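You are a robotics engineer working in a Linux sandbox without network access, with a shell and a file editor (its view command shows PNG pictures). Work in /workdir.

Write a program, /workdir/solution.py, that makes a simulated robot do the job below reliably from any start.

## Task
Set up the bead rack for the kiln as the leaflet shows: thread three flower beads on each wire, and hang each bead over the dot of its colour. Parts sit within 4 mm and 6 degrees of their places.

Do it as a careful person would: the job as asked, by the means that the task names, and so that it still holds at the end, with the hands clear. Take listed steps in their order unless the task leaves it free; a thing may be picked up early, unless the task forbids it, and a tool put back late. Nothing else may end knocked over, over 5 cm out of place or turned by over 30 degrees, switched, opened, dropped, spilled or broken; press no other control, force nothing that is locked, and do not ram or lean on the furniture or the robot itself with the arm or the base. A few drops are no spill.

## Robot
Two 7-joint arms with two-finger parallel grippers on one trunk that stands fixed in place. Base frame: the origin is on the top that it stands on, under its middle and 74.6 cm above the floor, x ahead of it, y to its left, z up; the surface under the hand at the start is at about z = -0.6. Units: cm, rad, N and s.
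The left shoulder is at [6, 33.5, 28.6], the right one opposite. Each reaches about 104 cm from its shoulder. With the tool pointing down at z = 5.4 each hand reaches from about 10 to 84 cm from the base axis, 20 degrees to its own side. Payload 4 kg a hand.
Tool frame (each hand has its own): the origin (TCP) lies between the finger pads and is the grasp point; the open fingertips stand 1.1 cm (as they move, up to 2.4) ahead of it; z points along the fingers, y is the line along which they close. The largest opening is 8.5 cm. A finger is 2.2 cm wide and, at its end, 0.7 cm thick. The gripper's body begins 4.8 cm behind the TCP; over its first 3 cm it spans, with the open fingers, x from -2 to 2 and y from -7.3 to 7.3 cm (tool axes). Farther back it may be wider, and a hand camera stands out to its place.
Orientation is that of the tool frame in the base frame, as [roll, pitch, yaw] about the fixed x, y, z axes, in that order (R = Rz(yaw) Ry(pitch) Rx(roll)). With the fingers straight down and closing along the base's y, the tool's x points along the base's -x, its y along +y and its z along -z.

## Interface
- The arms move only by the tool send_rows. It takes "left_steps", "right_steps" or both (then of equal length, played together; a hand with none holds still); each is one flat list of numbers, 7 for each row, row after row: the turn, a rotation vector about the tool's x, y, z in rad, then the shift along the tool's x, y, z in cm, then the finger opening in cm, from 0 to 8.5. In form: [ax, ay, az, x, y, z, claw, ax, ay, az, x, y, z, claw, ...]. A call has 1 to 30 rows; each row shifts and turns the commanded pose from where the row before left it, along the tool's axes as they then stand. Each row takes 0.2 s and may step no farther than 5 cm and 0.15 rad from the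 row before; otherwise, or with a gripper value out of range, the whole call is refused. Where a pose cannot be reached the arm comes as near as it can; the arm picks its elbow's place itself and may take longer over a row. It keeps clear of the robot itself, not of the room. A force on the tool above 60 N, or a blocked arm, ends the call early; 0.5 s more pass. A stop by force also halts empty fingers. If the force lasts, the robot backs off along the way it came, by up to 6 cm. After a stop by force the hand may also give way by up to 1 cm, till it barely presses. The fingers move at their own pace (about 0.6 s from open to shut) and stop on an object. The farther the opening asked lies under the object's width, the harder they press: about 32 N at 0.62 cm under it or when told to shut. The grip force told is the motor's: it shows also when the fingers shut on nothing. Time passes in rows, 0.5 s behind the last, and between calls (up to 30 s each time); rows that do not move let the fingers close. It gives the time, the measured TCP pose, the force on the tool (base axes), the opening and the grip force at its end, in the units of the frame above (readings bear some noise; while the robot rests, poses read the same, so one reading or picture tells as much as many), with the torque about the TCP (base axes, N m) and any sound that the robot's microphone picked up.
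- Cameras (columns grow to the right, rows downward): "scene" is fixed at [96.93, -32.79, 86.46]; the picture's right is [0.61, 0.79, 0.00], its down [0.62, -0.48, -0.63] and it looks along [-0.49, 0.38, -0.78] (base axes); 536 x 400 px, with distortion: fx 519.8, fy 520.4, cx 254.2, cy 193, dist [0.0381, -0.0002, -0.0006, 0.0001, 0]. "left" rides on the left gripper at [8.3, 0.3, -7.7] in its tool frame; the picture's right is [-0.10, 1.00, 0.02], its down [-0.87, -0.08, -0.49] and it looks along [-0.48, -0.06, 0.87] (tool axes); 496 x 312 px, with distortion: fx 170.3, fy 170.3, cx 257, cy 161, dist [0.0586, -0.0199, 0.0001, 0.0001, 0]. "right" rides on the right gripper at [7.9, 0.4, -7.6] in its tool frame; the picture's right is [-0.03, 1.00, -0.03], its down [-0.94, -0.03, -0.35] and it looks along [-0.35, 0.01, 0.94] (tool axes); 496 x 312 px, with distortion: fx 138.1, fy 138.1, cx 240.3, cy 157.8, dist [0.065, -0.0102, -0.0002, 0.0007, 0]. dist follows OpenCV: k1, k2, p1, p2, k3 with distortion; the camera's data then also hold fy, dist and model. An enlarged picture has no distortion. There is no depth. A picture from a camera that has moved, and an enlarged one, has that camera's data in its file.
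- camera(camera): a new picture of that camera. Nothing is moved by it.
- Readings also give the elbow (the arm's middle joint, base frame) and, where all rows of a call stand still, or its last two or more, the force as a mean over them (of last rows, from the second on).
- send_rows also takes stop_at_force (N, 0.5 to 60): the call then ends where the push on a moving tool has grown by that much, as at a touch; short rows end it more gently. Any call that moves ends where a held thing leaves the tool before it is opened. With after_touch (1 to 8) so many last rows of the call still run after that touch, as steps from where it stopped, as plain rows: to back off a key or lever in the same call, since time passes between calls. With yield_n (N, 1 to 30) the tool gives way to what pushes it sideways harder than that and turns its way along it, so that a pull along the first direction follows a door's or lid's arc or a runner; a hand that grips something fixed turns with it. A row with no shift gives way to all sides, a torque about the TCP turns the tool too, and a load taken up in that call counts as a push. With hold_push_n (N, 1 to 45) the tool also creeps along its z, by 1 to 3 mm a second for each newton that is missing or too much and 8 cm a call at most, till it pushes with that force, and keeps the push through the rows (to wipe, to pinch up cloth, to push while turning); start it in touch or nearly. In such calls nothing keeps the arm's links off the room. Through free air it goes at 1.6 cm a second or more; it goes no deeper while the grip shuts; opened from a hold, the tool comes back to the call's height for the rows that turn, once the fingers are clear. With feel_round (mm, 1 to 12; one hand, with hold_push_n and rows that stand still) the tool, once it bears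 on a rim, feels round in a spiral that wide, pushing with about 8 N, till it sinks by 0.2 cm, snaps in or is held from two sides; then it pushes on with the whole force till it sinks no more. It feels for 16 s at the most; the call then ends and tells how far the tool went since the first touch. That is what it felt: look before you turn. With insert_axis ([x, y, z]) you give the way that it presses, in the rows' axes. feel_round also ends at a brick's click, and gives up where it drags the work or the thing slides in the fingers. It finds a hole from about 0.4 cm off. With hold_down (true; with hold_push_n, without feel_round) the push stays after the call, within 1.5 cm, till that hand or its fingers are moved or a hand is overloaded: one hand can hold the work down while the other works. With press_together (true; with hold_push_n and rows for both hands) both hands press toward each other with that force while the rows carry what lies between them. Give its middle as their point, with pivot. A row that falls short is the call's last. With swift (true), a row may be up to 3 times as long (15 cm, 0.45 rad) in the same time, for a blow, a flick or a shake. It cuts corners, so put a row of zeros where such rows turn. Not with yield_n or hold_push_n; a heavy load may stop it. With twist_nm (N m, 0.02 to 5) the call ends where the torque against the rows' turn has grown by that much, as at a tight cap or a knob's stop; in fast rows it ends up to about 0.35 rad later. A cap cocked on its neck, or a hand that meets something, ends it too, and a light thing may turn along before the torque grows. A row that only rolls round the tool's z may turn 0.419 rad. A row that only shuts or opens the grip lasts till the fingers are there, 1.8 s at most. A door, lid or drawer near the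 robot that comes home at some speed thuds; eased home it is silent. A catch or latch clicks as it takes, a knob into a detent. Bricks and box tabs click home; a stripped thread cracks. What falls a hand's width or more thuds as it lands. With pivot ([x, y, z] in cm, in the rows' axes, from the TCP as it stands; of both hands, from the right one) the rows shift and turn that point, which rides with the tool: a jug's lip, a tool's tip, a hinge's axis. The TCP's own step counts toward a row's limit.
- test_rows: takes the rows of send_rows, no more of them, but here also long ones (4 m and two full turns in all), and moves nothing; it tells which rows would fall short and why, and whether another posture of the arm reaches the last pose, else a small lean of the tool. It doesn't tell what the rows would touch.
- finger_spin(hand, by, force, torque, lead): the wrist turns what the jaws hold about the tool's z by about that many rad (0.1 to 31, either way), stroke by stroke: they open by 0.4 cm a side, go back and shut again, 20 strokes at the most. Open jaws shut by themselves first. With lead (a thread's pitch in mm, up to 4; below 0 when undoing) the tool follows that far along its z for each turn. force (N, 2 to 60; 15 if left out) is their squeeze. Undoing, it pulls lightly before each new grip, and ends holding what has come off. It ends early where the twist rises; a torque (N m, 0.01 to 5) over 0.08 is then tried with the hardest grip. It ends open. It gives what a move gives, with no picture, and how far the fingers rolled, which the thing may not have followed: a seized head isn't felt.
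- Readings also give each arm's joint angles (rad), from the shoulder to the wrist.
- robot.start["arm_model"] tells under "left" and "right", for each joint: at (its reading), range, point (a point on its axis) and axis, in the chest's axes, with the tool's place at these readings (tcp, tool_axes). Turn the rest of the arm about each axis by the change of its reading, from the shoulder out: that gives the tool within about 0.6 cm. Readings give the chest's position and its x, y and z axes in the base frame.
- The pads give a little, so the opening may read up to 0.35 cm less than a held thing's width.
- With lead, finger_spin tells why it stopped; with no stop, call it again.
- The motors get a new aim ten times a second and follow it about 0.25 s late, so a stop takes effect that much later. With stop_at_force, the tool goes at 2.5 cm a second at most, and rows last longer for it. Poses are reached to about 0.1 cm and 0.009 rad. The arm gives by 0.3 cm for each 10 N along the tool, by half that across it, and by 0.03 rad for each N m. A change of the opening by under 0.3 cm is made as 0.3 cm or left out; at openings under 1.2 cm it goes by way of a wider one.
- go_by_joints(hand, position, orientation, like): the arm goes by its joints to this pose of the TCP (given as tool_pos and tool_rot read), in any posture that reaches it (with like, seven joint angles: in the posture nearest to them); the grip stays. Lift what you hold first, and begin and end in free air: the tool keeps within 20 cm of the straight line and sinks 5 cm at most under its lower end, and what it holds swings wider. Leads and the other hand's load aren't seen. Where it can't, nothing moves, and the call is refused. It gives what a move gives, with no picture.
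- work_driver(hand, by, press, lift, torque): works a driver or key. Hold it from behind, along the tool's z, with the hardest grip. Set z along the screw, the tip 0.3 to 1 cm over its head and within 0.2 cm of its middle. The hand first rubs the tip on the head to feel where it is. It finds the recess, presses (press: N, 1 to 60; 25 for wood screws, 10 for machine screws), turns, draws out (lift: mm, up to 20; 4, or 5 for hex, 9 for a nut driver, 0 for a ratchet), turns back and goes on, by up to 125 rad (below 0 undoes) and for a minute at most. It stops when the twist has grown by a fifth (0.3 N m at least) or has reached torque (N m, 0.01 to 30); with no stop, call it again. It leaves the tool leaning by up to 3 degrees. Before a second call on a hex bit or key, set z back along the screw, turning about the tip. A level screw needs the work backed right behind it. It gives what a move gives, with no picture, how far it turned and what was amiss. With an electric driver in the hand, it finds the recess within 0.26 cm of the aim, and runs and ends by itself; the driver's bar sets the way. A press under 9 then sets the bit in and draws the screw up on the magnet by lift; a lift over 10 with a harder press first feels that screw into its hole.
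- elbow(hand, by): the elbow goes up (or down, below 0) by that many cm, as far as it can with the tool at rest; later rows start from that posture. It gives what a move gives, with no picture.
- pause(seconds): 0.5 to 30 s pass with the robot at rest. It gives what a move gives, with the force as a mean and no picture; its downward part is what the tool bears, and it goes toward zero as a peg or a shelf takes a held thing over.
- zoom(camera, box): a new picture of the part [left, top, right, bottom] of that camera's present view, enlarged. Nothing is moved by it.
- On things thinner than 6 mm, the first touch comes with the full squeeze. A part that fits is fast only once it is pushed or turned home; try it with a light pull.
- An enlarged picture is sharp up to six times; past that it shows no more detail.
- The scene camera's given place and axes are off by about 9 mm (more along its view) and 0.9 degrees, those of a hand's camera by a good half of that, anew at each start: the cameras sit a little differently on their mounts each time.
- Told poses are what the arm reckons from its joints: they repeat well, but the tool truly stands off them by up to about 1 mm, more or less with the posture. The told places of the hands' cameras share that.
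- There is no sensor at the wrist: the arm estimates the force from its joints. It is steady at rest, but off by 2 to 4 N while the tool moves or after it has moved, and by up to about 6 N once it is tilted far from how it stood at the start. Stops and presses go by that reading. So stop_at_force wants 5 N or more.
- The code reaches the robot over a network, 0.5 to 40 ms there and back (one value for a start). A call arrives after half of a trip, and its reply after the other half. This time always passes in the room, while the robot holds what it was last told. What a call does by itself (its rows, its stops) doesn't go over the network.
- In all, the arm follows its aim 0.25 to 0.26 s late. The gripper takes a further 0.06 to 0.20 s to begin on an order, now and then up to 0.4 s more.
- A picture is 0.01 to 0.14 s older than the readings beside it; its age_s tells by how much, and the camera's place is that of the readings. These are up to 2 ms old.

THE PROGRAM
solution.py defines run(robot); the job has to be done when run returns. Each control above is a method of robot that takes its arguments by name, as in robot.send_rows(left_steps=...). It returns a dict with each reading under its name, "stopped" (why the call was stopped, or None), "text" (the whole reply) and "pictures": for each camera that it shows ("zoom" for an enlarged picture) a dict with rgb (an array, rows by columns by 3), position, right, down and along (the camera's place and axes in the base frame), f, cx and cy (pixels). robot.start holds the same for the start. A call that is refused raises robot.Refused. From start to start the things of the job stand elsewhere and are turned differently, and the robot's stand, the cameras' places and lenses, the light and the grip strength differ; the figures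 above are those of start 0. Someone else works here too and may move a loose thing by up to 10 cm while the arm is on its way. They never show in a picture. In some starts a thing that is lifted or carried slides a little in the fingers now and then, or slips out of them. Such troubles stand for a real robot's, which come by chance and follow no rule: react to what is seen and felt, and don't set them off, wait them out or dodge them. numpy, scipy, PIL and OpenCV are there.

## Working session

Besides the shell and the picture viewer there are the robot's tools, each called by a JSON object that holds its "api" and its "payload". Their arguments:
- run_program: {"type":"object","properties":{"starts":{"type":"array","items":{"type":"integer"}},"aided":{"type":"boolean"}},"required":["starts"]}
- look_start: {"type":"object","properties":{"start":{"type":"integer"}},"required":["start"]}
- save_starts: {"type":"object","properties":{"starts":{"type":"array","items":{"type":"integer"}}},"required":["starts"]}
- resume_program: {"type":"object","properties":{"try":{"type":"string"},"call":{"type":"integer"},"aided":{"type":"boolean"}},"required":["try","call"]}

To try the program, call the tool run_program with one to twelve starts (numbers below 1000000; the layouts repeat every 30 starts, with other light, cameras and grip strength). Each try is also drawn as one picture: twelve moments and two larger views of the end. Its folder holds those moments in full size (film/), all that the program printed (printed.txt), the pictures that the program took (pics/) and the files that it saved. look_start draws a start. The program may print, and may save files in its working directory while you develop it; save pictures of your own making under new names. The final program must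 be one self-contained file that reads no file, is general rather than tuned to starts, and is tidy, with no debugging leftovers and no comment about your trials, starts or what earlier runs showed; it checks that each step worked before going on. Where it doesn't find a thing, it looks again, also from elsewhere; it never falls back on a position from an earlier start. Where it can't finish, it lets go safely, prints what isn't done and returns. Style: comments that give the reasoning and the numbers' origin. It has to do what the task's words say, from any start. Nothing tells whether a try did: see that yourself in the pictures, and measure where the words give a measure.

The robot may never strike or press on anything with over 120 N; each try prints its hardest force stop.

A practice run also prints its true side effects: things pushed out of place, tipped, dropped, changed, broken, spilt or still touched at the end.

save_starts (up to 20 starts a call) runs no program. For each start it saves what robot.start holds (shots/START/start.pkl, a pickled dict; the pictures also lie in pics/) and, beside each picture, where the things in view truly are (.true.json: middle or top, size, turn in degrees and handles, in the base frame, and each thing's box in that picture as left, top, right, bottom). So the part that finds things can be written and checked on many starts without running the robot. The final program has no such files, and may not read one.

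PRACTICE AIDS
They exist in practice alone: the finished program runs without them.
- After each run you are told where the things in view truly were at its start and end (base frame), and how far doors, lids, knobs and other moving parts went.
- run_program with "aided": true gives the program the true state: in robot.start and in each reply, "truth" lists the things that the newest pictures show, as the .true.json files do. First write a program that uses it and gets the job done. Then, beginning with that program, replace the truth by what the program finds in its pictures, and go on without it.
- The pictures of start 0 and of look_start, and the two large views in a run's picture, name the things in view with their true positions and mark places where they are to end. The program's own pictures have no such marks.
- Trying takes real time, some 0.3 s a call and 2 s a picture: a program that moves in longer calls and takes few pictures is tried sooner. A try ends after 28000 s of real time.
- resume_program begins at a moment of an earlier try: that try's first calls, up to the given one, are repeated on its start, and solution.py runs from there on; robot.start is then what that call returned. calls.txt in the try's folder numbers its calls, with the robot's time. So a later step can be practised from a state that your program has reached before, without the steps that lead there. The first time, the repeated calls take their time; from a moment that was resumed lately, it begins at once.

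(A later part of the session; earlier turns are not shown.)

```bash
cd /workdir && ls && wc -l src/* && cat src/10_base*
```

```text
dev
pics
runs
shots
solution.py
src
start0
  205 src/10_base.py
  203 src/15_hand.py
  146 src/20_foot.py
  302 src/30_things.py
  280 src/40_bench.py
  479 src/50_job.py
 1615 total
from contextlib import suppress
from heapq import heapify, heappop, heappush
from itertools import islice, product

import cv2
import numpy as np
from scipy.linalg import block_diag
from scipy.ndimage import shift
from scipy.optimize import least_squares
from scipy.spatial.transform import Rotation

# --- The kit, in cm at full size. All its parts share one scale (0.92 to 1), which is read off
# --- the spacing of the dots. Sizes are measured in rectified close-ups. Rack axes: u runs along
# --- the wires to the robot's left, v away from the robot, heights count from the board's top.
DOT_PITCH = np.array([4.6, 5.0])
DOT_RADIUS = 0.75
FOOT_HALF = np.array([10.5, 8.5])
FOOT_TOP = 1.6
RIM_HALF, RIM_TOP = np.array([1.4, 7.7]), 2.6       # the rims round the two slots
SLOT_U = 8.0
BOARD_MIDDLE = np.array([0.0, 2.5])
BOARD_HALF = np.array([42.0, 15.0])
BOARD_THICK = 1.2
PLATE_LONG, PLATE_HIGH, PLATE_THICK = 14.0, 6.6, 1.4
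NOTCH_MOUTH, NOTCH_THROAT, NOTCH_DEEP = 1.6, 0.55, 1.2
WIRE_LONG, WIRE_RADIUS = 20.0, 0.19
WIRE_HUNG = FOOT_TOP + PLATE_HIGH - NOTCH_DEEP + WIRE_RADIUS
REST_MIDDLE = np.array([27.0, -4.0])    # the two notched bars on the board that offer the wires
REST_BAR_U, REST_PITCH, REST_TOP, WIRE_RESTING = 7.2, 4.0, 2.6, 1.75
REST_BAR_HALF = np.array([0.6, 6.0])
BEAD_RADIUS, BEAD_VALLEY, BEAD_THICK = 1.45, 1.12, 1.4      # six petals: tips and valleys
BEAD_MOUTH, BEAD_BORE = 0.54, 0.4       # radii
BEAD_SAG = BEAD_BORE - WIRE_RADIUS      # a hanging bead's middle lies this far under the wire's
COLOURS = ("blue", "pink", "yellow")
# The leaflet, 42 cm wide, stands somewhere between robot and board and leans back.
LEAFLET_FRONT, LEAFLET_SPAN, LEAFLET_HIGH, LEAFLET_LEAN = -13.3, 36.0, 27.5, 0.53

# --- The robot.
ROW_SHIFT, ROW_TURN, ROWS_A_CALL = 4.5, 0.145, 30   # just inside the limits of send_rows
CLEAR_HEIGHT = 11.0     # above the board: whatever travels passes 2.5 cm over the finished rack
TOUCH_N = 7         # safely above the 2 to 4 N that the force reading errs by in motion
GRIP_ROOM = 0.6     # the gap round the fingers that is ample; a sixth of it will do at a pinch
SIDE_ROOM = 51      # for elbow and wrist, 5 cm thick: the bench may end at a wall 62 cm aside
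UP = np.array([0.0, 0.0, 1.0])
LEVEL = np.eye(3)[:2]


class Setback(Exception):
    """A step did not work; the job looks at things afresh and tries again."""


class NoWay(Setback):
    """A move was not begun, for want of reach or room."""


def unit(vector):
    return vector / np.maximum(np.linalg.norm(vector, axis=-1, keepdims=True), 1e-12)


def wrap(angle, period=2 * np.pi):
    return (angle + period / 2) % period - period / 2


def level(angle):
    """The level unit vector at this bearing."""
    return np.array([np.cos(angle), np.sin(angle), 0.0])


def bearing(vector):
    return np.arctan2(vector[1], vector[0])


def turn(rotation_vector):
    return cv2.Rodrigues(np.asarray(rotation_vector, float))[0]


def rotation(matrix):
    return Rotation.from_matrix(matrix).as_rotvec()


def swing(start, end):
    """The shortest rotation vector that takes one unit vector to another."""
    axis = np.cross(start, end)
    return unit(axis) * np.arctan2(np.linalg.norm(axis), start @ end)


def downward(heading, lean=0.0):
    """Tool axes with the fingers down and the camera's side (tool x) at the heading.
    A positive lean swings the fingers out towards that side, which lifts the camera."""
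    x = level(heading)
    return np.column_stack([x, np.cross(-UP, x), -UP]) @ turn([0, lean, 0])


def block(*spans, step=0.5):
    """Points that fill a box, given by its (low, high) or its one value along each axis."""
    lines = [np.linspace(np.min(span), np.max(span), int(np.ceil(np.ptp(span) / step)) + 1)
             for span in spans]
    return np.stack(np.meshgrid(*lines), axis=-1).reshape(-1, len(spans))


def circle(count):
    """Unit vectors round the x axis."""
    angles = np.arange(count) * 2 * np.pi / count
    return np.column_stack([0 * angles, np.cos(angles), np.sin(angles)])


def frame(axis, upward=UP):
    """Right-handed axes whose x is this one, and whose z points upward as far as it can."""
    y = unit(np.cross(upward, axis) + 1e-6 * np.cross([1, 0, 0], axis))
    return np.column_stack([axis, y, np.cross(axis, y)])


def fingertip(opening):
    """How far the fingertips stand ahead of the TCP. They swing on 5.7 cm links, from 2.37 cm
    when shut (felt by touch) to 1.1 cm when wide open."""
    sine = opening / 2 / 5.715 - 0.103
    return 2.37 + 5.715 * (np.sqrt(1 - sine ** 2) - 0.9947)


class Picture:
    """An enlarged picture, which is free of distortion, with its camera's corrected pose."""

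    def __init__(self, data, correction):
        self.rgb = data["rgb"]
        # Lightness, redness and yellowness. They are logarithmic, so shade shifts the first and
        # leaves the other two nearly alone; the 6 keeps the grain of dark places small.
        mix = np.float32([[0.3, 1, 0.5], [0.55, -1, 0.5], [0.15, 0, -1]])
        self.tones = np.log(blur(self.rgb.astype(np.float32), 0.7) + 6) @ mix
        self.focal, self.centre = data["f"], np.array([data["cx"], data["cy"]])
        self.told = told_pose(data)
        self.correct(correction)

    def correct(self, correction):
        self.eye, self.axes = corrected(*self.told, correction)
        return self

    def project(self, points):
        local = (points - self.eye) @ self.axes
        return local[..., :2] / np.maximum(local[..., 2:], 1e-3) * self.focal + self.centre

    def shows(self, points, margin=1):
        pixels = self.project(points)
        size = np.array(self.rgb.shape[1::-1])
        return np.all((pixels >= margin) & (pixels <= size - 1 - margin), axis=-1)

    def onto(self, point, height):
        """Where the line of sight through a point meets the level plane at this height."""
        ray = point - self.eye
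        return self.eye + ray * (height - self.eye[2]) / ray[..., 2:]

    def sample(self, image, points):
        """What an image of this picture's size holds at a grid of places."""
        pixels = self.project(points).astype(np.float32)
        return cv2.remap(image, pixels, None, cv2.INTER_LINEAR, borderMode=cv2.BORDER_REPLICATE)


def told_pose(data):
    axes = np.column_stack([data["right"], data["down"], data["along"]])
    return np.array(data["position"], float), Rotation.from_matrix(axes).as_matrix()


def corrected(eye, axes, correction):
    """A camera's pose after a shift and a turn in its own axes."""
    return eye + axes @ correction[:3], axes @ turn(correction[3:])


def sheet(middle, across, along, half_across, half_along, step):
    """A plane grid of places: columns run across, rows along."""
    a, b = (np.arange(-round(half / step), round(half / step) + 1) * step
            for half in (half_across, half_along))
    return middle + a[None, :, None] * across + b[:, None, None] * along


def blur(image, sigma):
    return cv2.GaussianBlur(image, (0, 0), sigma)


class Camera:
    """The fixed scene camera, and the base of a hand's camera."""

    def __init__(self, robot, name):
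        self.robot, self.name = robot, name
        self.lens = robot.start["pictures"][name]
        self.correction = np.zeros(6)

    def told(self):
        return told_pose(self.lens)

    def look(self, target, radius):
        """An enlarged picture of the ball round the target, at most the sharp six times."""
        eye, axes = corrected(*self.told(), self.correction)
        lens = self.lens
        height, width = lens["rgb"].shape[:2]
        local = (target - eye) @ axes
        rim = local + radius * unit(np.cross(local, [[1, 0, 0], [-1, 0, 0], [0, 1, 0], [0, -1, 0]]))
        pixels = rim[:, :2] / np.maximum(rim[:, 2:], 1) * lens["f"] + [lens["cx"], lens["cy"]]
        pixels = np.clip(pixels, 0, [width, height])
        size = np.array([width, height])
        half = size / 2 * max(1 / 6, *(np.ptp(pixels, axis=0) / size))
        middle = np.clip((pixels.min(0) + pixels.max(0)) / 2, half, size - half)
        box = [int(round(edge)) for edge in (*(middle - half), *(middle + half))]
        reply = self.robot.zoom(camera=self.name, box=box)
        return Picture(reply["pictures"]["zoom"], self.correction)
```

```bash
cd /workdir && cat src/15_hand*
```

```text
def hand_boxes(opening, closing):
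    """The hand as boxes in tool axes (low and high corner), with what the fingers sweep as they
    shut from one opening to the other. Sizes are from the data sheet and from side views."""
    tip, inner, outer = fingertip(closing), closing / 2, opening / 2
    finger = np.array([[[-1.1, inner, tip - 0.6], [1.1, outer + 0.7, tip]],
                       [[-1.1, inner, tip - 4.0], [1.1, outer + 1.45, tip - 0.6]],
                       [[-1.6, 0, -4.8], [1.6, outer + 3.4, tip - 4.0]]])       # knuckle
    mirrored = np.sort(finger * [1, -1, 1], axis=1)
    body = [[[-2, -7.3, -8.1], [2, 7.3, -4.8]],         # linkage
            [[-5.6, -4.8, -30], [9.9, 4.8, -8.0]]]      # wrist with the cameras
    return np.vstack([finger, mirrored, body])


def grip_boxes(opening, width):
    """The same, with the shaft through which a part of this width is lifted."""
    shaft = [[-width / 2, -0.4 * width, -4.8], [width / 2, 0.4 * width, fingertip(width) - 1.3]]
    return np.vstack([hand_boxes(opening, width), [shaft]])


class Hand(Camera):
    """One arm with its gripper and camera. Both hands share the dict of newest readings."""

    def __init__(self, robot, name, readings):
        super().__init__(robot, name)
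        self.readings = readings
        self.asked = min(self.opening, 8.5)
        self.load, self.load_width = [], 0.0    # the held part and those on it, in tool axes
        eye, axes = told_pose(self.lens)
        self.mount = (eye - self.pos) @ self.axes, self.axes.T @ axes
        self.model = {key: np.array(value) for key, value in robot.start["arm_model"][name].items()}
        tcp, _, points, joint_axes = self.links(self.joints)
        self.shoulder = np.r_[points[0, :2], points[1, 2]]
        self.length = np.linalg.norm(tcp - points[5])
        self.roll_sense = -np.sign(joint_axes[6] @ self.axes[:, 2])
        self.side = np.sign(self.shoulder[1])

    @property
    def pos(self):
        return np.array(self.readings[self.name + "_tool_pos"], float)

    @property
    def axes(self):
        return Rotation.from_euler("xyz", self.readings[self.name + "_tool_rot"]).as_matrix()

    @property
    def opening(self):
        return self.readings[self.name + "_opening"]

    @property
    def joints(self):
        return np.array(self.readings[self.name + "_joint angles"], float)

    def told(self):
        return self.pos + self.axes @ self.mount[0], self.axes @ self.mount[1]

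    # --- What is held

    def hold(self, parts):
        """Notes that these parts, as they now stand, ride with the hand."""
        pos, axes = self.pos, self.axes
        self.load = [part.posed((part.centre - pos) @ axes, axes.T @ part.axes) for part in parts]

    def held(self):
        pos, axes = self.pos, self.axes
        return [part.posed(pos + axes @ part.centre, axes @ part.axes) for part in self.load]

    def has_lost_load(self):
        return bool(self.load) and self.opening < 0.4 * self.load_width

    def pose_for(self, centre, axes):
        """The hand's pose that gives the held part this one."""
        own = axes @ self.load[0].axes.T
        return centre - own @ self.load[0].centre, own

    # --- Planning

    def links(self, joints):
        """The tool's pose, and a point on each joint's axis and that axis, at these angles."""
        model = self.model
        origin = np.array(self.readings["chest position"], float)
        axes = np.array(self.readings["chest axes"], float).T
        points, joint_axes = [], []
        for point, axis, change in zip(model["point"], model["axis"], joints - model["at"]):
            points.append(origin + axes @ point)
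            joint_axes.append(axes @ axis)
            axes = axes @ turn(axis * change)
            origin = points[-1] - axes @ point
        return (origin + axes @ model["tcp"], axes @ model["tool_axes"].T,
                np.array(points), np.array(joint_axes))

    def posture(self, pos, axes):
        """The tool's lean (a rotation vector) and heading, and the bearing of the wrist from the
        shoulder. The last joint stands at about heading less bearing, and ends at 3.05 rad."""
        lean = swing(-UP, axes[:, 2])
        outward = bearing(pos - self.length * axes[:, 2] - self.shoulder)
        return lean, outward + wrap(bearing(turn(-lean) @ axes[:, 0]) - outward), outward

    def reaches(self, pos, axes):
        """A quick first test. From shoulder to wrist the arm spans 24.3 to 73.5 cm."""
        _, heading, outward = self.posture(pos, axes)
        span = np.linalg.norm(pos - self.length * axes[:, 2] - self.shoulder)
        return 26 < span < 72 and abs(heading - outward) < 2.7

    def path(self, poses, pace=1.0):
        """One pose for each row on the way through these. The heading turns the way round that
        the last joint allows."""
        pos = self.pos
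        lean, heading, outward = self.posture(pos, self.axes)
        wound = outward + self.roll_sense * self.joints[6]
        heading = wound + wrap(heading - wound)
        path = []
        for goal, goal_axes in poses:
            goal_lean, goal_heading, _ = self.posture(goal, goal_axes)
            angle = np.linalg.norm(goal_lean - lean) + abs(goal_heading - heading)
            count = int(max(np.linalg.norm(goal - pos) / ROW_SHIFT / pace, angle / ROW_TURN)) + 1
            for share in np.arange(1, count + 1) / count:
                path.append((pos + share * (goal - pos),
                             turn(lean + share * (goal_lean - lean))
                             @ downward(heading + share * (goal_heading - heading))))
            pos, lean, heading = goal, goal_lean, goal_heading
        return path

    def rows(self, path):
        before = [(self.pos, self.axes), *path]
        return [[*rotation(axes.T @ goal_axes), *((goal - pos) @ axes), self.asked]
                for (pos, axes), (goal, goal_axes) in zip(before, path)]

    def steps(self, rows):
        return {self.name + "_steps": [float(number) for row in rows for number in row]}

    def can_follow(self, path):
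        """Rehearses a path. The arm always changes its joints as little as it can, so the same
        rule foretells its elbow, which nothing else keeps off the walls."""
        joints = self.joints
        low, high = self.model["range"].T
        low, high = np.minimum(low + 0.03, joints - 0.01), np.maximum(high - 0.03, joints + 0.01)
        room = np.maximum(self.side * self.links(joints)[2][:, 1] + 1, SIDE_ROOM)
        for pos, axes in path:
            for _ in range(2):
                tcp, tool_axes, points, joint_axes = self.links(joints)
                lever = np.hstack([np.cross(joint_axes, tcp - points) / 100, joint_axes]).T
                miss = np.r_[(pos - tcp) / 100, rotation(axes @ tool_axes.T)]
                joints = joints + lever.T @ np.linalg.solve(lever @ lever.T + 1e-5 * np.eye(6), miss)
            if np.any((joints < low) | (joints > high) | (self.side * points[:, 1] > room)):
                return False
        # The robot knows best where it would meet itself; it takes longer rows for that.
        stride = len(path) // ROWS_A_CALL + 1
        reply = self.robot.test_rows(**self.steps(self.rows(path[::-stride][::-1])))
        return "fall short" not in reply["text"]

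    # --- Moving

    def send(self, rows, **options):
        """Plays rows, and tells why they were stopped, if they were."""
        for first in range(0, len(rows), ROWS_A_CALL):
            reply = self.robot.send_rows(**self.steps(rows[first:first + ROWS_A_CALL]), **options)
            self.readings.update(reply)
            if self.has_lost_load():
                raise Setback(f"a part slipped out of the {self.name} hand")
            if "out of reach" in reply["text"]:
                raise Setback(f"the {self.name} hand could not reach")
            if reply["stopped"]:
                return reply["stopped"]
        return None

    def follow(self, poses, pace=1.0):
        stopped = self.send(self.rows(self.path(poses, pace)))
        if stopped or np.linalg.norm(self.pos - poses[-1][0]) > 1.0:
            raise Setback(f"the {self.name} hand did not get there ({stopped or 'fell short'})")

    def settle(self, pos, axes):
        """Moves end up to 2 mm off; this makes that good."""
        for _ in range(3):
            askew = np.linalg.norm(rotation(self.axes.T @ axes))
            if np.linalg.norm(self.pos - pos) > 0.08 or askew > 0.012:
                self.follow([(pos, axes)])

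    def feel(self, way, step=0.3):
        """Creeps this far, and tells how much of it was left undone by a touch."""
        goal = self.pos + way
        path = self.path([(goal, self.axes)], step / ROW_SHIFT)
        touched = self.send(self.rows(path), stop_at_force=TOUCH_N)
        return (goal - self.pos) @ unit(way) if touched else 0.0

    def move_by(self, way, pace=1.0):
        self.follow([(self.pos + way, self.axes)], pace)

    def grip(self, opening):
        """Sets the fingers, and gives the opening that they came to."""
        self.asked = float(np.clip(opening, 0, 8.5))
        self.send([[0, 0, 0, 0, 0, 0, self.asked]])
        return self.opening

    def straighten(self):
        """With the tool at rest and the camera outward, brings the elbow over the line from
        shoulder to wrist. From there every joint has room either way."""
        if self.joints[1] < 0 or abs(self.joints[2]) > 0.6:
            facing = self.model["axis"][0, 2] * bearing(self.pos - self.shoulder)
            with suppress(self.robot.Refused):      # then the rehearsals work round the posture
                self.readings.update(self.robot.go_by_joints(
                    hand=self.name, position=self.pos.tolist(),
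                    orientation=list(self.readings[self.name + "_tool_rot"]),
                    like=[float(facing), 0.3, 0, 1.5, 0, 1.3, 0]))
```

```bash
cd /workdir && cat src/50_job*
```

```text
HOVER = 3.5             # above a grip, the fingertips clear the part and the camera sees it
WIRE_GRIP = 3.3         # from the wire's middle: three beads beside the fingers then balance it
WIRE_SLOPE = np.pi / 3  # beads slide down this surely, and the other hand still comes from above
IN_PLACE = 0.17         # leaves over half of the 4 mm allowed to the error of measuring


class Job(Bench):
    """The left hand holds a wire aslant, and the right hand threads the beads on it. The wire is
    then laid in its notches, where the beads are slid over their dots."""

    def __init__(self, robot):
        super().__init__(robot)
        self.trouble = None     # where a part was last missed

    # --- Taking and letting go

    def take(self, hand, part, options, width, opening, riders=()):
        """Grips a part by the best of these poses, after a last look at it from close by."""
        hand.asked = opening
        pos, axes = self.go(hand, options, HOVER, grip_boxes(opening, width), [part, *riders])
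        picture = hand.look(part.at(part.landmark), min(part.reach, 7) + 1.2)
        seen = part.fitted([picture], self.palette, *part.play())
        self.trouble = part.centre
        self.forget(part, *riders)
        if seen.match < part.sure_close:
            raise Setback(f"a {part.name} is not where it was")
        spin = seen.axes @ part.axes.T
        pos, axes = seen.centre + spin @ (pos - part.centre), spin @ axes
        hand.settle(pos + (HOVER - 1) * UP, axes)
        if hand.feel(pos - hand.pos, 0.5) > 0.3:
            raise Setback(f"the fingers met something beside a {part.name}")
        if abs(hand.grip(0) - width) > 0.15 + 0.1 * width:
            raise Setback(f"the fingers did not close on a {part.name}")
        hand.hold([seen, *riders])
        hand.load_width = hand.opening
        # The jaws have centred it and turned it square to them.
        own = hand.load[0]
        axis = unit(own.axis * [1, 0, 1]) * np.sign(own.axis @ [1, 0, -1])
        hand.load[0] = own.posed(own.centre * [1, 0, 1], frame(axis, np.cross([0, 1, 0], axis)))

    def remeasure(self, hand, pictures, slide, pivot):
        """Finds the held part anew: between the pads it can slide two ways and pivot."""
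        part = hand.held()[0].fitted(pictures, self.palette, slide * hand.axes.T[::2],
                                     [pivot * hand.axes[:, 1]])
        if part.match > part.sure_close:
            hand.hold([part, *hand.held()[1:]])
        return part.match > part.sure_close

    def release(self, hand, opening):
        """Opens the fingers and draws them clear. Gives the part as it was let go."""
        parts, hand.load = hand.held(), []
        self.parts += parts
        self.trouble = hand.pos
        hand.grip(opening)
        hand.move_by(HOVER * UP)
        return parts[0]

    def strain(self, hand, pos, axes):
        """What a pose costs: turning the wrist, and putting the camera out over the board's
        edge, where jars stand about."""
        _, heading, outward = hand.posture(pos, axes)
        camera = self.board.local(pos + axes @ hand.mount[0])[:2]
        overhang = max(0, *(np.abs(camera - BOARD_MIDDLE) - BOARD_HALF))
        return 0.4 * abs(heading - outward) + 0.2 * overhang

    def lengthwise_grips(self, hand, place, directions, depth):
        """Poses with the pads along a plate or wire and the fingertips this far past the place."""
        options = []
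        for direction, lean in product(directions, (0, 0.15, -0.15, 0.3, -0.3, 0.45, -0.45)):
            axes = downward(bearing(direction), lean)
            pos = place - axes[:, 2] * (fingertip(0) - depth)
            options.append((5 * abs(lean) + self.strain(hand, pos, axes), pos, axes))
        return options

    # --- Plates

    def seat_of(self, side):
        middle = self.rack.at(side * SLOT_U, 0, FOOT_TOP + PLATE_HIGH / 2)
        return Plate("wood", self.rack.scale, middle, frame(self.rack.v))

    def seated(self, plate, side):
        seat = self.seat_of(side)
        return seat.coincides(plate, 0.45) and abs(plate.axis @ self.rack.u) < 0.06

    def seat_plate(self, side):
        if any(self.seated(plate, side) for plate in self.all(Plate)):
            return
        self.find(spot_plates, Plate, {"wood": 2})
        plate = min((plate for plate in self.all(Plate) if not self.seated(plate, -side)),
                    key=lambda plate: np.linalg.norm(plate.centre - self.rack.origin))
        hand = self.free_hand(plate.centre)
        # The pads reach 0.6 cm past the middle notch's bottom.
        grips = self.lengthwise_grips(hand, plate.at(plate.landmark), [plate.axis, -plate.axis], 1.8)
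        self.take(hand, plate, grips, PLATE_THICK * plate.scale, 2.5)
        self.lower_plate(hand, side)
        self.release(hand, 2.5)
        plate = self.inspect(self.parts[-1], hand)
        if not plate or not self.seated(plate, side):
            raise Setback("a plate does not stand in its slot")

    def lower_plate(self, hand, side):
        def pose(way):
            return hand.pose_for(self.seat_of(side).centre, frame(way * self.rack.v))

        above = RIM_TOP - FOOT_TOP + 0.5
        _, axes = self.go(hand, [(self.strain(hand, *pose(way)), *pose(way)) for way in (1, -1)],
                          above + 1.5)
        self.check_foot(hand)
        for _ in range(3):
            self.remeasure(hand, [hand.look(hand.held()[0].at([4, 0, PLATE_HIGH / 2]), 5)], 1.0, 0.2)
            pos, axes = pose(np.sign(axes[:, 0] @ self.rack.v))
            hand.settle(pos + above * UP, axes)
            # Aimed 0.5 cm too deep, it stops about that short on the floor, and 1 cm more on the rim.
            if hand.feel(-(above + 0.5) * UP, 0.15) < 0.95:
                return
            hand.move_by(1.5 * UP)
        raise Setback("a plate does not go into its slot")

    # --- Beads

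    def loose(self, colour=None):
        return [bead for bead in self.all(Bead, colour)
                if not any(wire.carries(bead) for wire in self.all(Wire))]

    def bead_grips(self, hand, bead):
        """Poses that grip a bead across its petals, so that the hole stays free; then its width
        and the opening to come with. Upright and deep is best."""
        width = 2.83 * bead.scale       # 2.9 over the petals' tips, 2.76 over their flanks
        headings = self.rack.angle + np.arange(24) * np.pi / 12
        if not bead.flat:
            headings = bearing(bead.axis) + np.add.outer([0, np.pi], [0, 0.15, -0.15]).ravel()
        options = []
        for heading, lean, depth in product(headings, (0, 0.15, -0.15, 0.3, -0.3, 0.5, -0.5, 0.7),
                                            (0.5, 0.25, 0)):
            axes = downward(heading, lean)
            pos = bead.centre - axes[:, 2] * (fingertip(width) - depth * bead.scale)
            cost = 6 * abs(lean) + 4 * (0.5 - depth) + 5 * abs(axes[:, 1] @ bead.axis)
            options.append((cost + self.strain(hand, pos, axes), pos, axes))
        return options, width, width + 0.9

    def best_grip(self, hand, bead):
        options, width, opening = self.bead_grips(hand, bead)
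        return next(self.ranked(hand, options, grip_boxes(opening, width),
                                self.obstacles(hand, [bead]), GRIP_ROOM), None)

    def station(self):
        """Where the wire's tip is held for threading: left of the foot, so that the right hand
        has the most room, with the left wrist (35 cm farther left) within SIDE_ROOM and the wire's
        other end 4.5 cm above the board."""
        tip = self.board.at(12, 7, 4.5 + WIRE_LONG * np.sin(WIRE_SLOPE))
        return np.minimum(tip, [np.inf, SIDE_ROOM - 38, np.inf])

    def handy(self, place):
        """Whether the right hand can fetch from here, upright, while the left holds the wire."""
        return (place[1] < self.station()[1] - 10
                and 28 < np.linalg.norm((place - self.right.shoulder)[:2]) < 69.5)

    def effort(self, bead):
        """0 for a bead that can be threaded from where it lies, 1 if it has to be laid ready
        first, 2 if it cannot be gripped as things stand."""
        grip = self.best_grip(self.right, bead)
        if grip and bead.flat and self.handy(bead.centre) and grip[1][2, 2] < -np.cos(0.2):
            return 0
        return 1 if grip or self.best_grip(self.left, bead) else 2

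    def lay_bead(self, hand):
        """Lays the held bead flat on a free, handy spot of the board."""
        bead = hand.load[0]
        upright = wrap(np.arctan2(bead.axis[0], -bead.axis[2]) - 0.3, np.pi) + 0.3
        # Leaning farther would bring the cameras down to the board. A bead tips back on its face
        # from up to 65 degrees, so it does the rest by itself.
        lean = np.clip(upright, -0.5, 0.75)
        tilt = abs(upright - lean)
        height = 0.15 + max(bead.scale * (BEAD_THICK / 2 * np.cos(tilt) + BEAD_RADIUS * np.sin(tilt)),
                            (fingertip(hand.opening) - bead.centre[2]) * np.cos(lean)
                            + (1.1 + abs(bead.centre[0])) * abs(np.sin(lean)))
        options = []
        for spot in self.board.place(block((-32, 4), (-5, 13), 0, step=3)):
            if self.handy(spot) and all(np.linalg.norm(spot - part.centre) > 6 for part in self.parts):
                for heading in np.arange(12) * np.pi / 6:
                    axes = downward(self.rack.angle + heading, lean)
                    pos = spot + height * UP - axes @ bead.centre
                    far = np.linalg.norm(spot - self.board.at(-15, 10))
                    options.append((0.15 * far + self.strain(hand, pos, axes), pos, axes))
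        # Room for a much wider opening is room to grip it again from any side.
        pos, _ = self.go(hand, options, 1.5, hand_boxes(hand.opening + 3, hand.opening))
        hand.feel(pos - hand.pos)
        if not self.inspect(self.release(hand, hand.opening + 1.2), hand):
            raise Setback("a bead did not stay where it was laid")

    def make_handy(self, bead, row):
        """Lays a bead ready for threading, or else lifts the wire off it that blocks it."""
        for hand in sorted((self.right, self.left), key=lambda hand: self.awkward(hand, bead.centre)):
            if self.left.load and (hand is self.left or not self.handy(bead.centre)):
                self.hang_wire(row)
            try:
                self.take(hand, bead, *self.bead_grips(hand, bead))
            except NoWay:
                continue
            return self.lay_bead(hand)
        wires = [wire for wire in self.all(Wire) if wire.hinders(bead) and not self.riders(wire)]
        free = [later for later in range(row, 3) if not self.wire_in(later)]
        if not wires or not free:
            self.forget(bead)
            raise Setback(f"a {bead.stuff} bead cannot be gripped where it lies")
        self.take_wire(max(wires, key=lambda wire: wire.hinders(bead)), [])
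        self.hang_wire(free[0])

    # --- Wires

    def riders(self, wire):
        return sorted(filter(wire.carries, self.all(Bead)), key=wire.along)

    def notches(self, row):
        """A wire as it should hang. Its axis points right, to the end that beads go on by."""
        middle = self.rack.at(0, (row - 1) * DOT_PITCH[1], WIRE_HUNG)
        return Wire("steel", self.rack.scale, middle, frame(-self.rack.u))

    def wire_in(self, row):
        goal = self.notches(row)
        return next((wire for wire in self.all(Wire)
                     if np.all(np.abs((wire.centre - goal.centre) @ goal.axes) < [3.5, 0.6, 0.8])), None)

    def next_wire(self, row):
        """The wire that was begun for this row, else the one that is most in the way of beads."""
        done = [self.wire_in(earlier) for earlier in range(row)]
        blocked = [bead for bead in self.loose()
                   if any(wire.hinders(bead) for wire in self.all(Wire)) and self.effort(bead) == 2]
        return max((wire for wire in self.all(Wire) if wire not in done),
                   key=lambda wire: (len(self.riders(wire)), wire is self.wire_in(row),
                                     sum(map(wire.hinders, blocked)), self.board.local(wire.centre)[1]))

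    def take_wire(self, wire, colours):
        """Grips a wire behind its beads, with its tip on the camera's side."""
        riders, options = self.riders(wire), []
        for way in (wire, wire.reversed()):
            order = sorted(riders, key=way.along)
            if [bead.stuff for bead in order] != colours[:len(order)]:
                continue
            for behind in np.arange(WIRE_GRIP - 0.6, 5.8, 0.3) * wire.scale:
                if not order or way.along(order[0]) + behind > 2.05:    # half a bead and a finger
                    grips = self.lengthwise_grips(self.left, way.centre - behind * way.axis,
                                                  [way.axis], 0.6)
                    off = abs(behind / wire.scale - WIRE_GRIP)
                    options += [(cost + 2 * off, pos, axes) for cost, pos, axes in grips]
        self.take(self.left, wire, options, 2 * WIRE_RADIUS * wire.scale, 1.5, riders)

    def offer_wire(self):
        """Holds the wire up for threading, unless it already is."""
        wire = self.left.held()[0]
        if wire.axis[2] < np.sin(WIRE_SLOPE - 0.2):
            options = []
            for heading in (-1.4, -1.2, -1.6, -1.0):
                axis = np.cos(WIRE_SLOPE) * level(heading) + np.sin(WIRE_SLOPE) * UP
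                middle = self.station() - axis * wire.reach * wire.scale
                options.append((len(options), *self.left.pose_for(middle, frame(axis))))
            self.go(self.left, options, pace=0.6)

    def thread(self):
        """Puts the right hand's bead over the tip of the left hand's wire, and lets it slide down."""
        left, right = self.left, self.right
        wire = left.held()[0]
        outward = unit(np.cross(UP, wire.axis))

        def before_tip(gap):
            middle = wire.at([wire.reach + BEAD_THICK / 2 + gap, 0, 0])
            return right.pose_for(middle, frame(wire.axis, -outward))

        for _ in range(4):
            # The right camera sees both tip and bead, so what the arms disagree by drops out.
            pos, axes = before_tip(3.2)
            self.go(right, [(0, pos + 6 * np.cross(outward, wire.axis), axes)])
            pictures = [right.look(wire.at([7, 0, 0]), 5)]
            right.follow([(pos, axes)])
            pictures.append(right.look(wire.at([7, 0, 0]), 5))
            wire = wire.fitted(pictures, self.palette, wire.axes.T * [[2], [0.5], [1.5]],
                               wire.axes.T[1:] * [[0.3], [0.04]])
            if left.has_lost_load() or wire.match < wire.sure_close:
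                raise Setback("the wire's tip is not where the left hand should hold it")
            if not self.remeasure(right, [right.look(right.held()[0].centre, 2.6)], 0.9, 0.5):
                raise Setback("the bead is not to be made out in the fingers")
            right.settle(*before_tip(0.8))
            # It goes 3.5 cm past the tip, which keeps the tip 2 cm short of the palm.
            if right.feel(-5.7 * wire.axis, 0.4) < 2.5:
                break
            right.follow([before_tip(3.2)])
        else:
            raise Setback("the bead does not go over the wire's tip")
        bead, right.load = right.held()[0], []
        self.trouble = bead.centre
        right.grip(right.opening + 1.2)
        right.move_by(8 * wire.axis)
        # It should now rest on the fingers, 1.1 cm from the grip, or on the bead before it.
        grip = (left.pos - wire.centre) @ left.axes[:, 0] / (wire.axis @ left.axes[:, 0])
        beads = [each.posed(wire.at([(grip + 1.1) / wire.scale + (index + 0.5) * BEAD_THICK, 0, 0]),
                            wire.axes) for index, each in enumerate([*left.held()[1:], bead])]
        seen = beads[-1].fitted([left.look(beads[-1].centre, 3.5)], self.palette,
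                                wire.axes.T * [[1.5], [0.5], [0.5]], [0.3 * wire.axes[:, 1]])
        arrived = seen.match > seen.sure_close
        left.hold([wire, *(beads if arrived else beads[:-1])])
        if not arrived:
            raise Setback("the bead is not on the wire")

    def hang_wire(self, row):
        """Lays the left hand's wire in a row's notches."""
        left = self.left
        left.load[0].centre[1] = 0      # for this arm, the wire is midway between its pads

        def pose():
            goal = self.notches(row)
            return left.pose_for(goal.centre + 0.1 * UP, goal.axes)

        self.go(left, [(0, *pose())], HOVER, pace=0.6)
        self.check_foot(left)
        middle = left.held()[0].centre
        self.remeasure(left, [left.look(middle, 9), self.scene.look(middle, 11)], 1.0, 0.25)
        pos, axes = pose()
        left.settle(pos + (NOTCH_DEEP + 0.3) * UP, axes)
        if left.feel(pos - left.pos) > 0.5:
            raise Setback("the wire does not go into its notches")
        self.release(left, 1.4)

    def string_row(self, row):
        """Threads a wire and hangs it. The first bead threaded ends up at the left."""
        colours = self.palette.pattern[row][::-1]
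        for _ in range(20):
            self.find(spot_wires, Wire, {"steel": 3})
            wire = None if self.left.load else self.next_wire(row)
            self.find(spot_beads, Bead, dict.fromkeys(COLOURS, 3), row + 1)
            wanted = colours[len(self.riders(wire) if wire else self.left.load[1:]):]
            choice = [min(((self.effort(bead), np.linalg.norm(bead.centre - self.rack.origin), bead)
                           for bead in self.loose(colour)), key=lambda rated: rated[:2])
                      for colour in wanted]
            awkward = [bead for effort, _, bead in choice if effort]
            if awkward:
                self.make_handy(awkward[0], row)
            elif wire and wire is self.wire_in(row) and not wanted:
                return
            elif wire:
                self.take_wire(wire, colours)
            elif wanted:
                self.offer_wire()
                self.take(self.right, choice[0][2], *self.bead_grips(self.right, choice[0][2]))
                self.thread()
            else:
                self.hang_wire(row)
        raise Setback("the beads keep getting out of hand")

    # --- Spacing the beads on the rack

    def measure_row(self, row):
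        """The hung wire and its beads from right to left, as a new picture shows them."""
        old, goal = self.wire_in(row), self.notches(row)
        riders = self.riders(old)
        picture = self.look(self.left, goal.outline(), 11.5, ignoring=self.parts)
        wire = goal.fitted([picture], self.palette, goal.axes.T[:2] * [[3], [0.5]], [0.04 * UP])
        beads = [bead.posed(wire.at([wire.along(bead) / wire.scale, 0, -BEAD_SAG]), wire.axes)
                 .fitted([picture], self.palette, goal.axes.T[:2] * [[3.5], [0.25]])
                 for bead in riders]
        beads.sort(key=goal.along, reverse=True)
        self.forget(old, *riders)
        self.trouble = goal.centre
        self.parts += [part for part in (wire, *beads) if part.match > part.sure_close]
        if not wire.found or [bead.stuff for bead in self.riders(wire)] != self.palette.pattern[row][::-1]:
            raise Setback("a wire does not hang with its three beads")
        return wire, beads

    def slide(self, place, way, width, lift):
        """Grips what is at a place on the rack, and moves it along its wire. Lifted just clear
        of what it rests on, it drags nothing along."""
        hand = self.left
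        hand.asked = width + 0.65       # any wider, and a finger would brush the next row's beads
        grips = self.lengthwise_grips(hand, place, [self.rack.u, -self.rack.u], 0.55)
        pos, axes = self.go(hand, grips, 2.5, ignoring=self.parts)
        hand.settle(pos + 2.5 * UP, axes)
        if hand.feel(pos - hand.pos, 0.5) < 0.3 and abs(hand.grip(width - 0.6) - width) < 0.3:
            hand.move_by(lift * UP)
            hand.feel(way, 0.5)
            hand.move_by(-lift * UP / 2)
        hand.grip(width + 0.65)
        hand.move_by(HOVER * UP)

    def space_row(self, row):
        """Slides beads, and the wire if it has shifted, until a picture shows all in place."""
        scale, u = self.rack.scale, self.rack.u
        thick, wall = BEAD_THICK * scale, (SLOT_U - PLATE_THICK / 2) * scale
        for _ in range(16):
            wire, beads = self.measure_row(row)
            drift, *places = [(part.centre - self.rack.origin) @ u for part in (wire, *beads)]
            drift *= abs(drift) > IN_PLACE
            # Beads go by the wire's middle, as they will ride along when the wire is put right.
            errors = drift + DOT_PITCH[0] * scale * np.array([-1, 0, 1]) - places
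            faces = np.r_[-wall - thick / 2, places, wall + thick / 2]
            gaps = np.diff(faces) - thick
            # No step is so long that it could drag the wire's end (2 cm beyond) off a plate.
            steps = np.clip(errors, np.maximum(-2 - drift, -gaps[:3]), np.minimum(2 - drift, gaps[1:]))
            index = np.abs(steps).argmax()
            if abs(drift) > 0.9 or drift and abs(steps[index]) <= IN_PLACE:
                widest = faces[gaps.argmax():][:2].mean()
                self.slide(wire.centre + (widest - drift) * u, -drift * u, 2 * WIRE_RADIUS, 0.2)
            elif abs(steps[index]) > IN_PLACE:
                # The fingers are wider than a bead, so they stand off from a close neighbour.
                aside = 0.85 * (int(gaps[index] < 1) - int(gaps[index + 1] < 1))
                self.slide(beads[index].centre + aside * u, steps[index] * u, 2.83 * scale, BEAD_SAG)
            elif np.abs(errors).max() <= IN_PLACE:
                return
        raise Setback("the beads do not come to rest over their dots")

    # --- The whole job

    def find(self, spot, kind, counts, enough=None):
        """Searches until all parts of a kind are accounted for; fewer may be enough for now."""
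        def short(least=None):
            known = [part.stuff for part in self.parts + self.left.load + self.right.load]
            return [stuff for stuff, count in counts.items() if known.count(stuff) < (least or count)]

        if not self.search(spot, short, self.trouble) and short(enough):
            raise Setback(f"a {short(enough)[0]} {kind.name} is nowhere to be seen")

    def survey(self):
        self.calibrate()
        self.trouble = self.board.at(-20, -4)       # the plates are set out right of the foot

    def find_wires(self):
        """Measures the wires in the three grooves of their rest, from the same two pictures."""
        guesses = [Wire("steel", self.board.scale,
                        self.board.at(*REST_MIDDLE + [0, groove * REST_PITCH], WIRE_RESTING),
                        frame(-self.board.u)) for groove in (-1, 0, 1)]
        pictures = []
        for _ in range(2):
            outline = np.vstack([wire.outline() for wire in guesses])
            pictures.append(self.look(self.left, outline, 11.5, pictures))
        for guess in guesses:
            wire = guess.fitted(pictures, self.palette, guess.axes.T[:2] * [[2.8], [0.6]], [0.04 * UP])
            if wire.found:
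                self.note(wire)

    def make_row(self, row):
        if not self.all(Wire) and not self.left.load:
            self.find_wires()
        self.string_row(row)
        self.space_row(row)

    def recover(self):
        """After a setback: writes off what was dropped, and frees the hands, but for a wire."""
        for hand in (self.right, self.left):
            if hand.has_lost_load():
                self.trouble, hand.load = hand.pos, []
            if not hand.load:
                hand.grip(max(hand.asked, hand.opening + 1))
                hand.move_by(HOVER * UP * (hand.pos[2] < 25))
            elif isinstance(hand.load[0], Bead):
                self.lay_bead(hand)

    def persist(self, step, *arguments):
        """Does a step, taking it up again after setbacks. Tells whether it got done."""
        for _ in range(8):
            try:
                step(*arguments)
                return True
            except Setback as setback:
                print(f"Setback: {setback}.")
                with suppress(Setback):
                    self.recover()
        return False


def run(robot):
    job = Job(robot)
    rows = list(enumerate(("near", "middle", "far")))
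    steps = [("finding the rack", job.survey),
             ("the left plate", job.seat_plate, 1), ("the right plate", job.seat_plate, -1),
             *((f"the {name} wire", job.make_row, row) for row, name in rows),
             *((f"the last check of the {name} wire", job.make_row, row) for row, name in rows[:2])]
    while steps and job.persist(*steps[0][1:]):
        steps.pop(0)
    job.park(job.left)
    job.park(job.right)
    print("Not done: " + ", ".join(step[0] for step in steps) if steps else "The rack is set up.")
```

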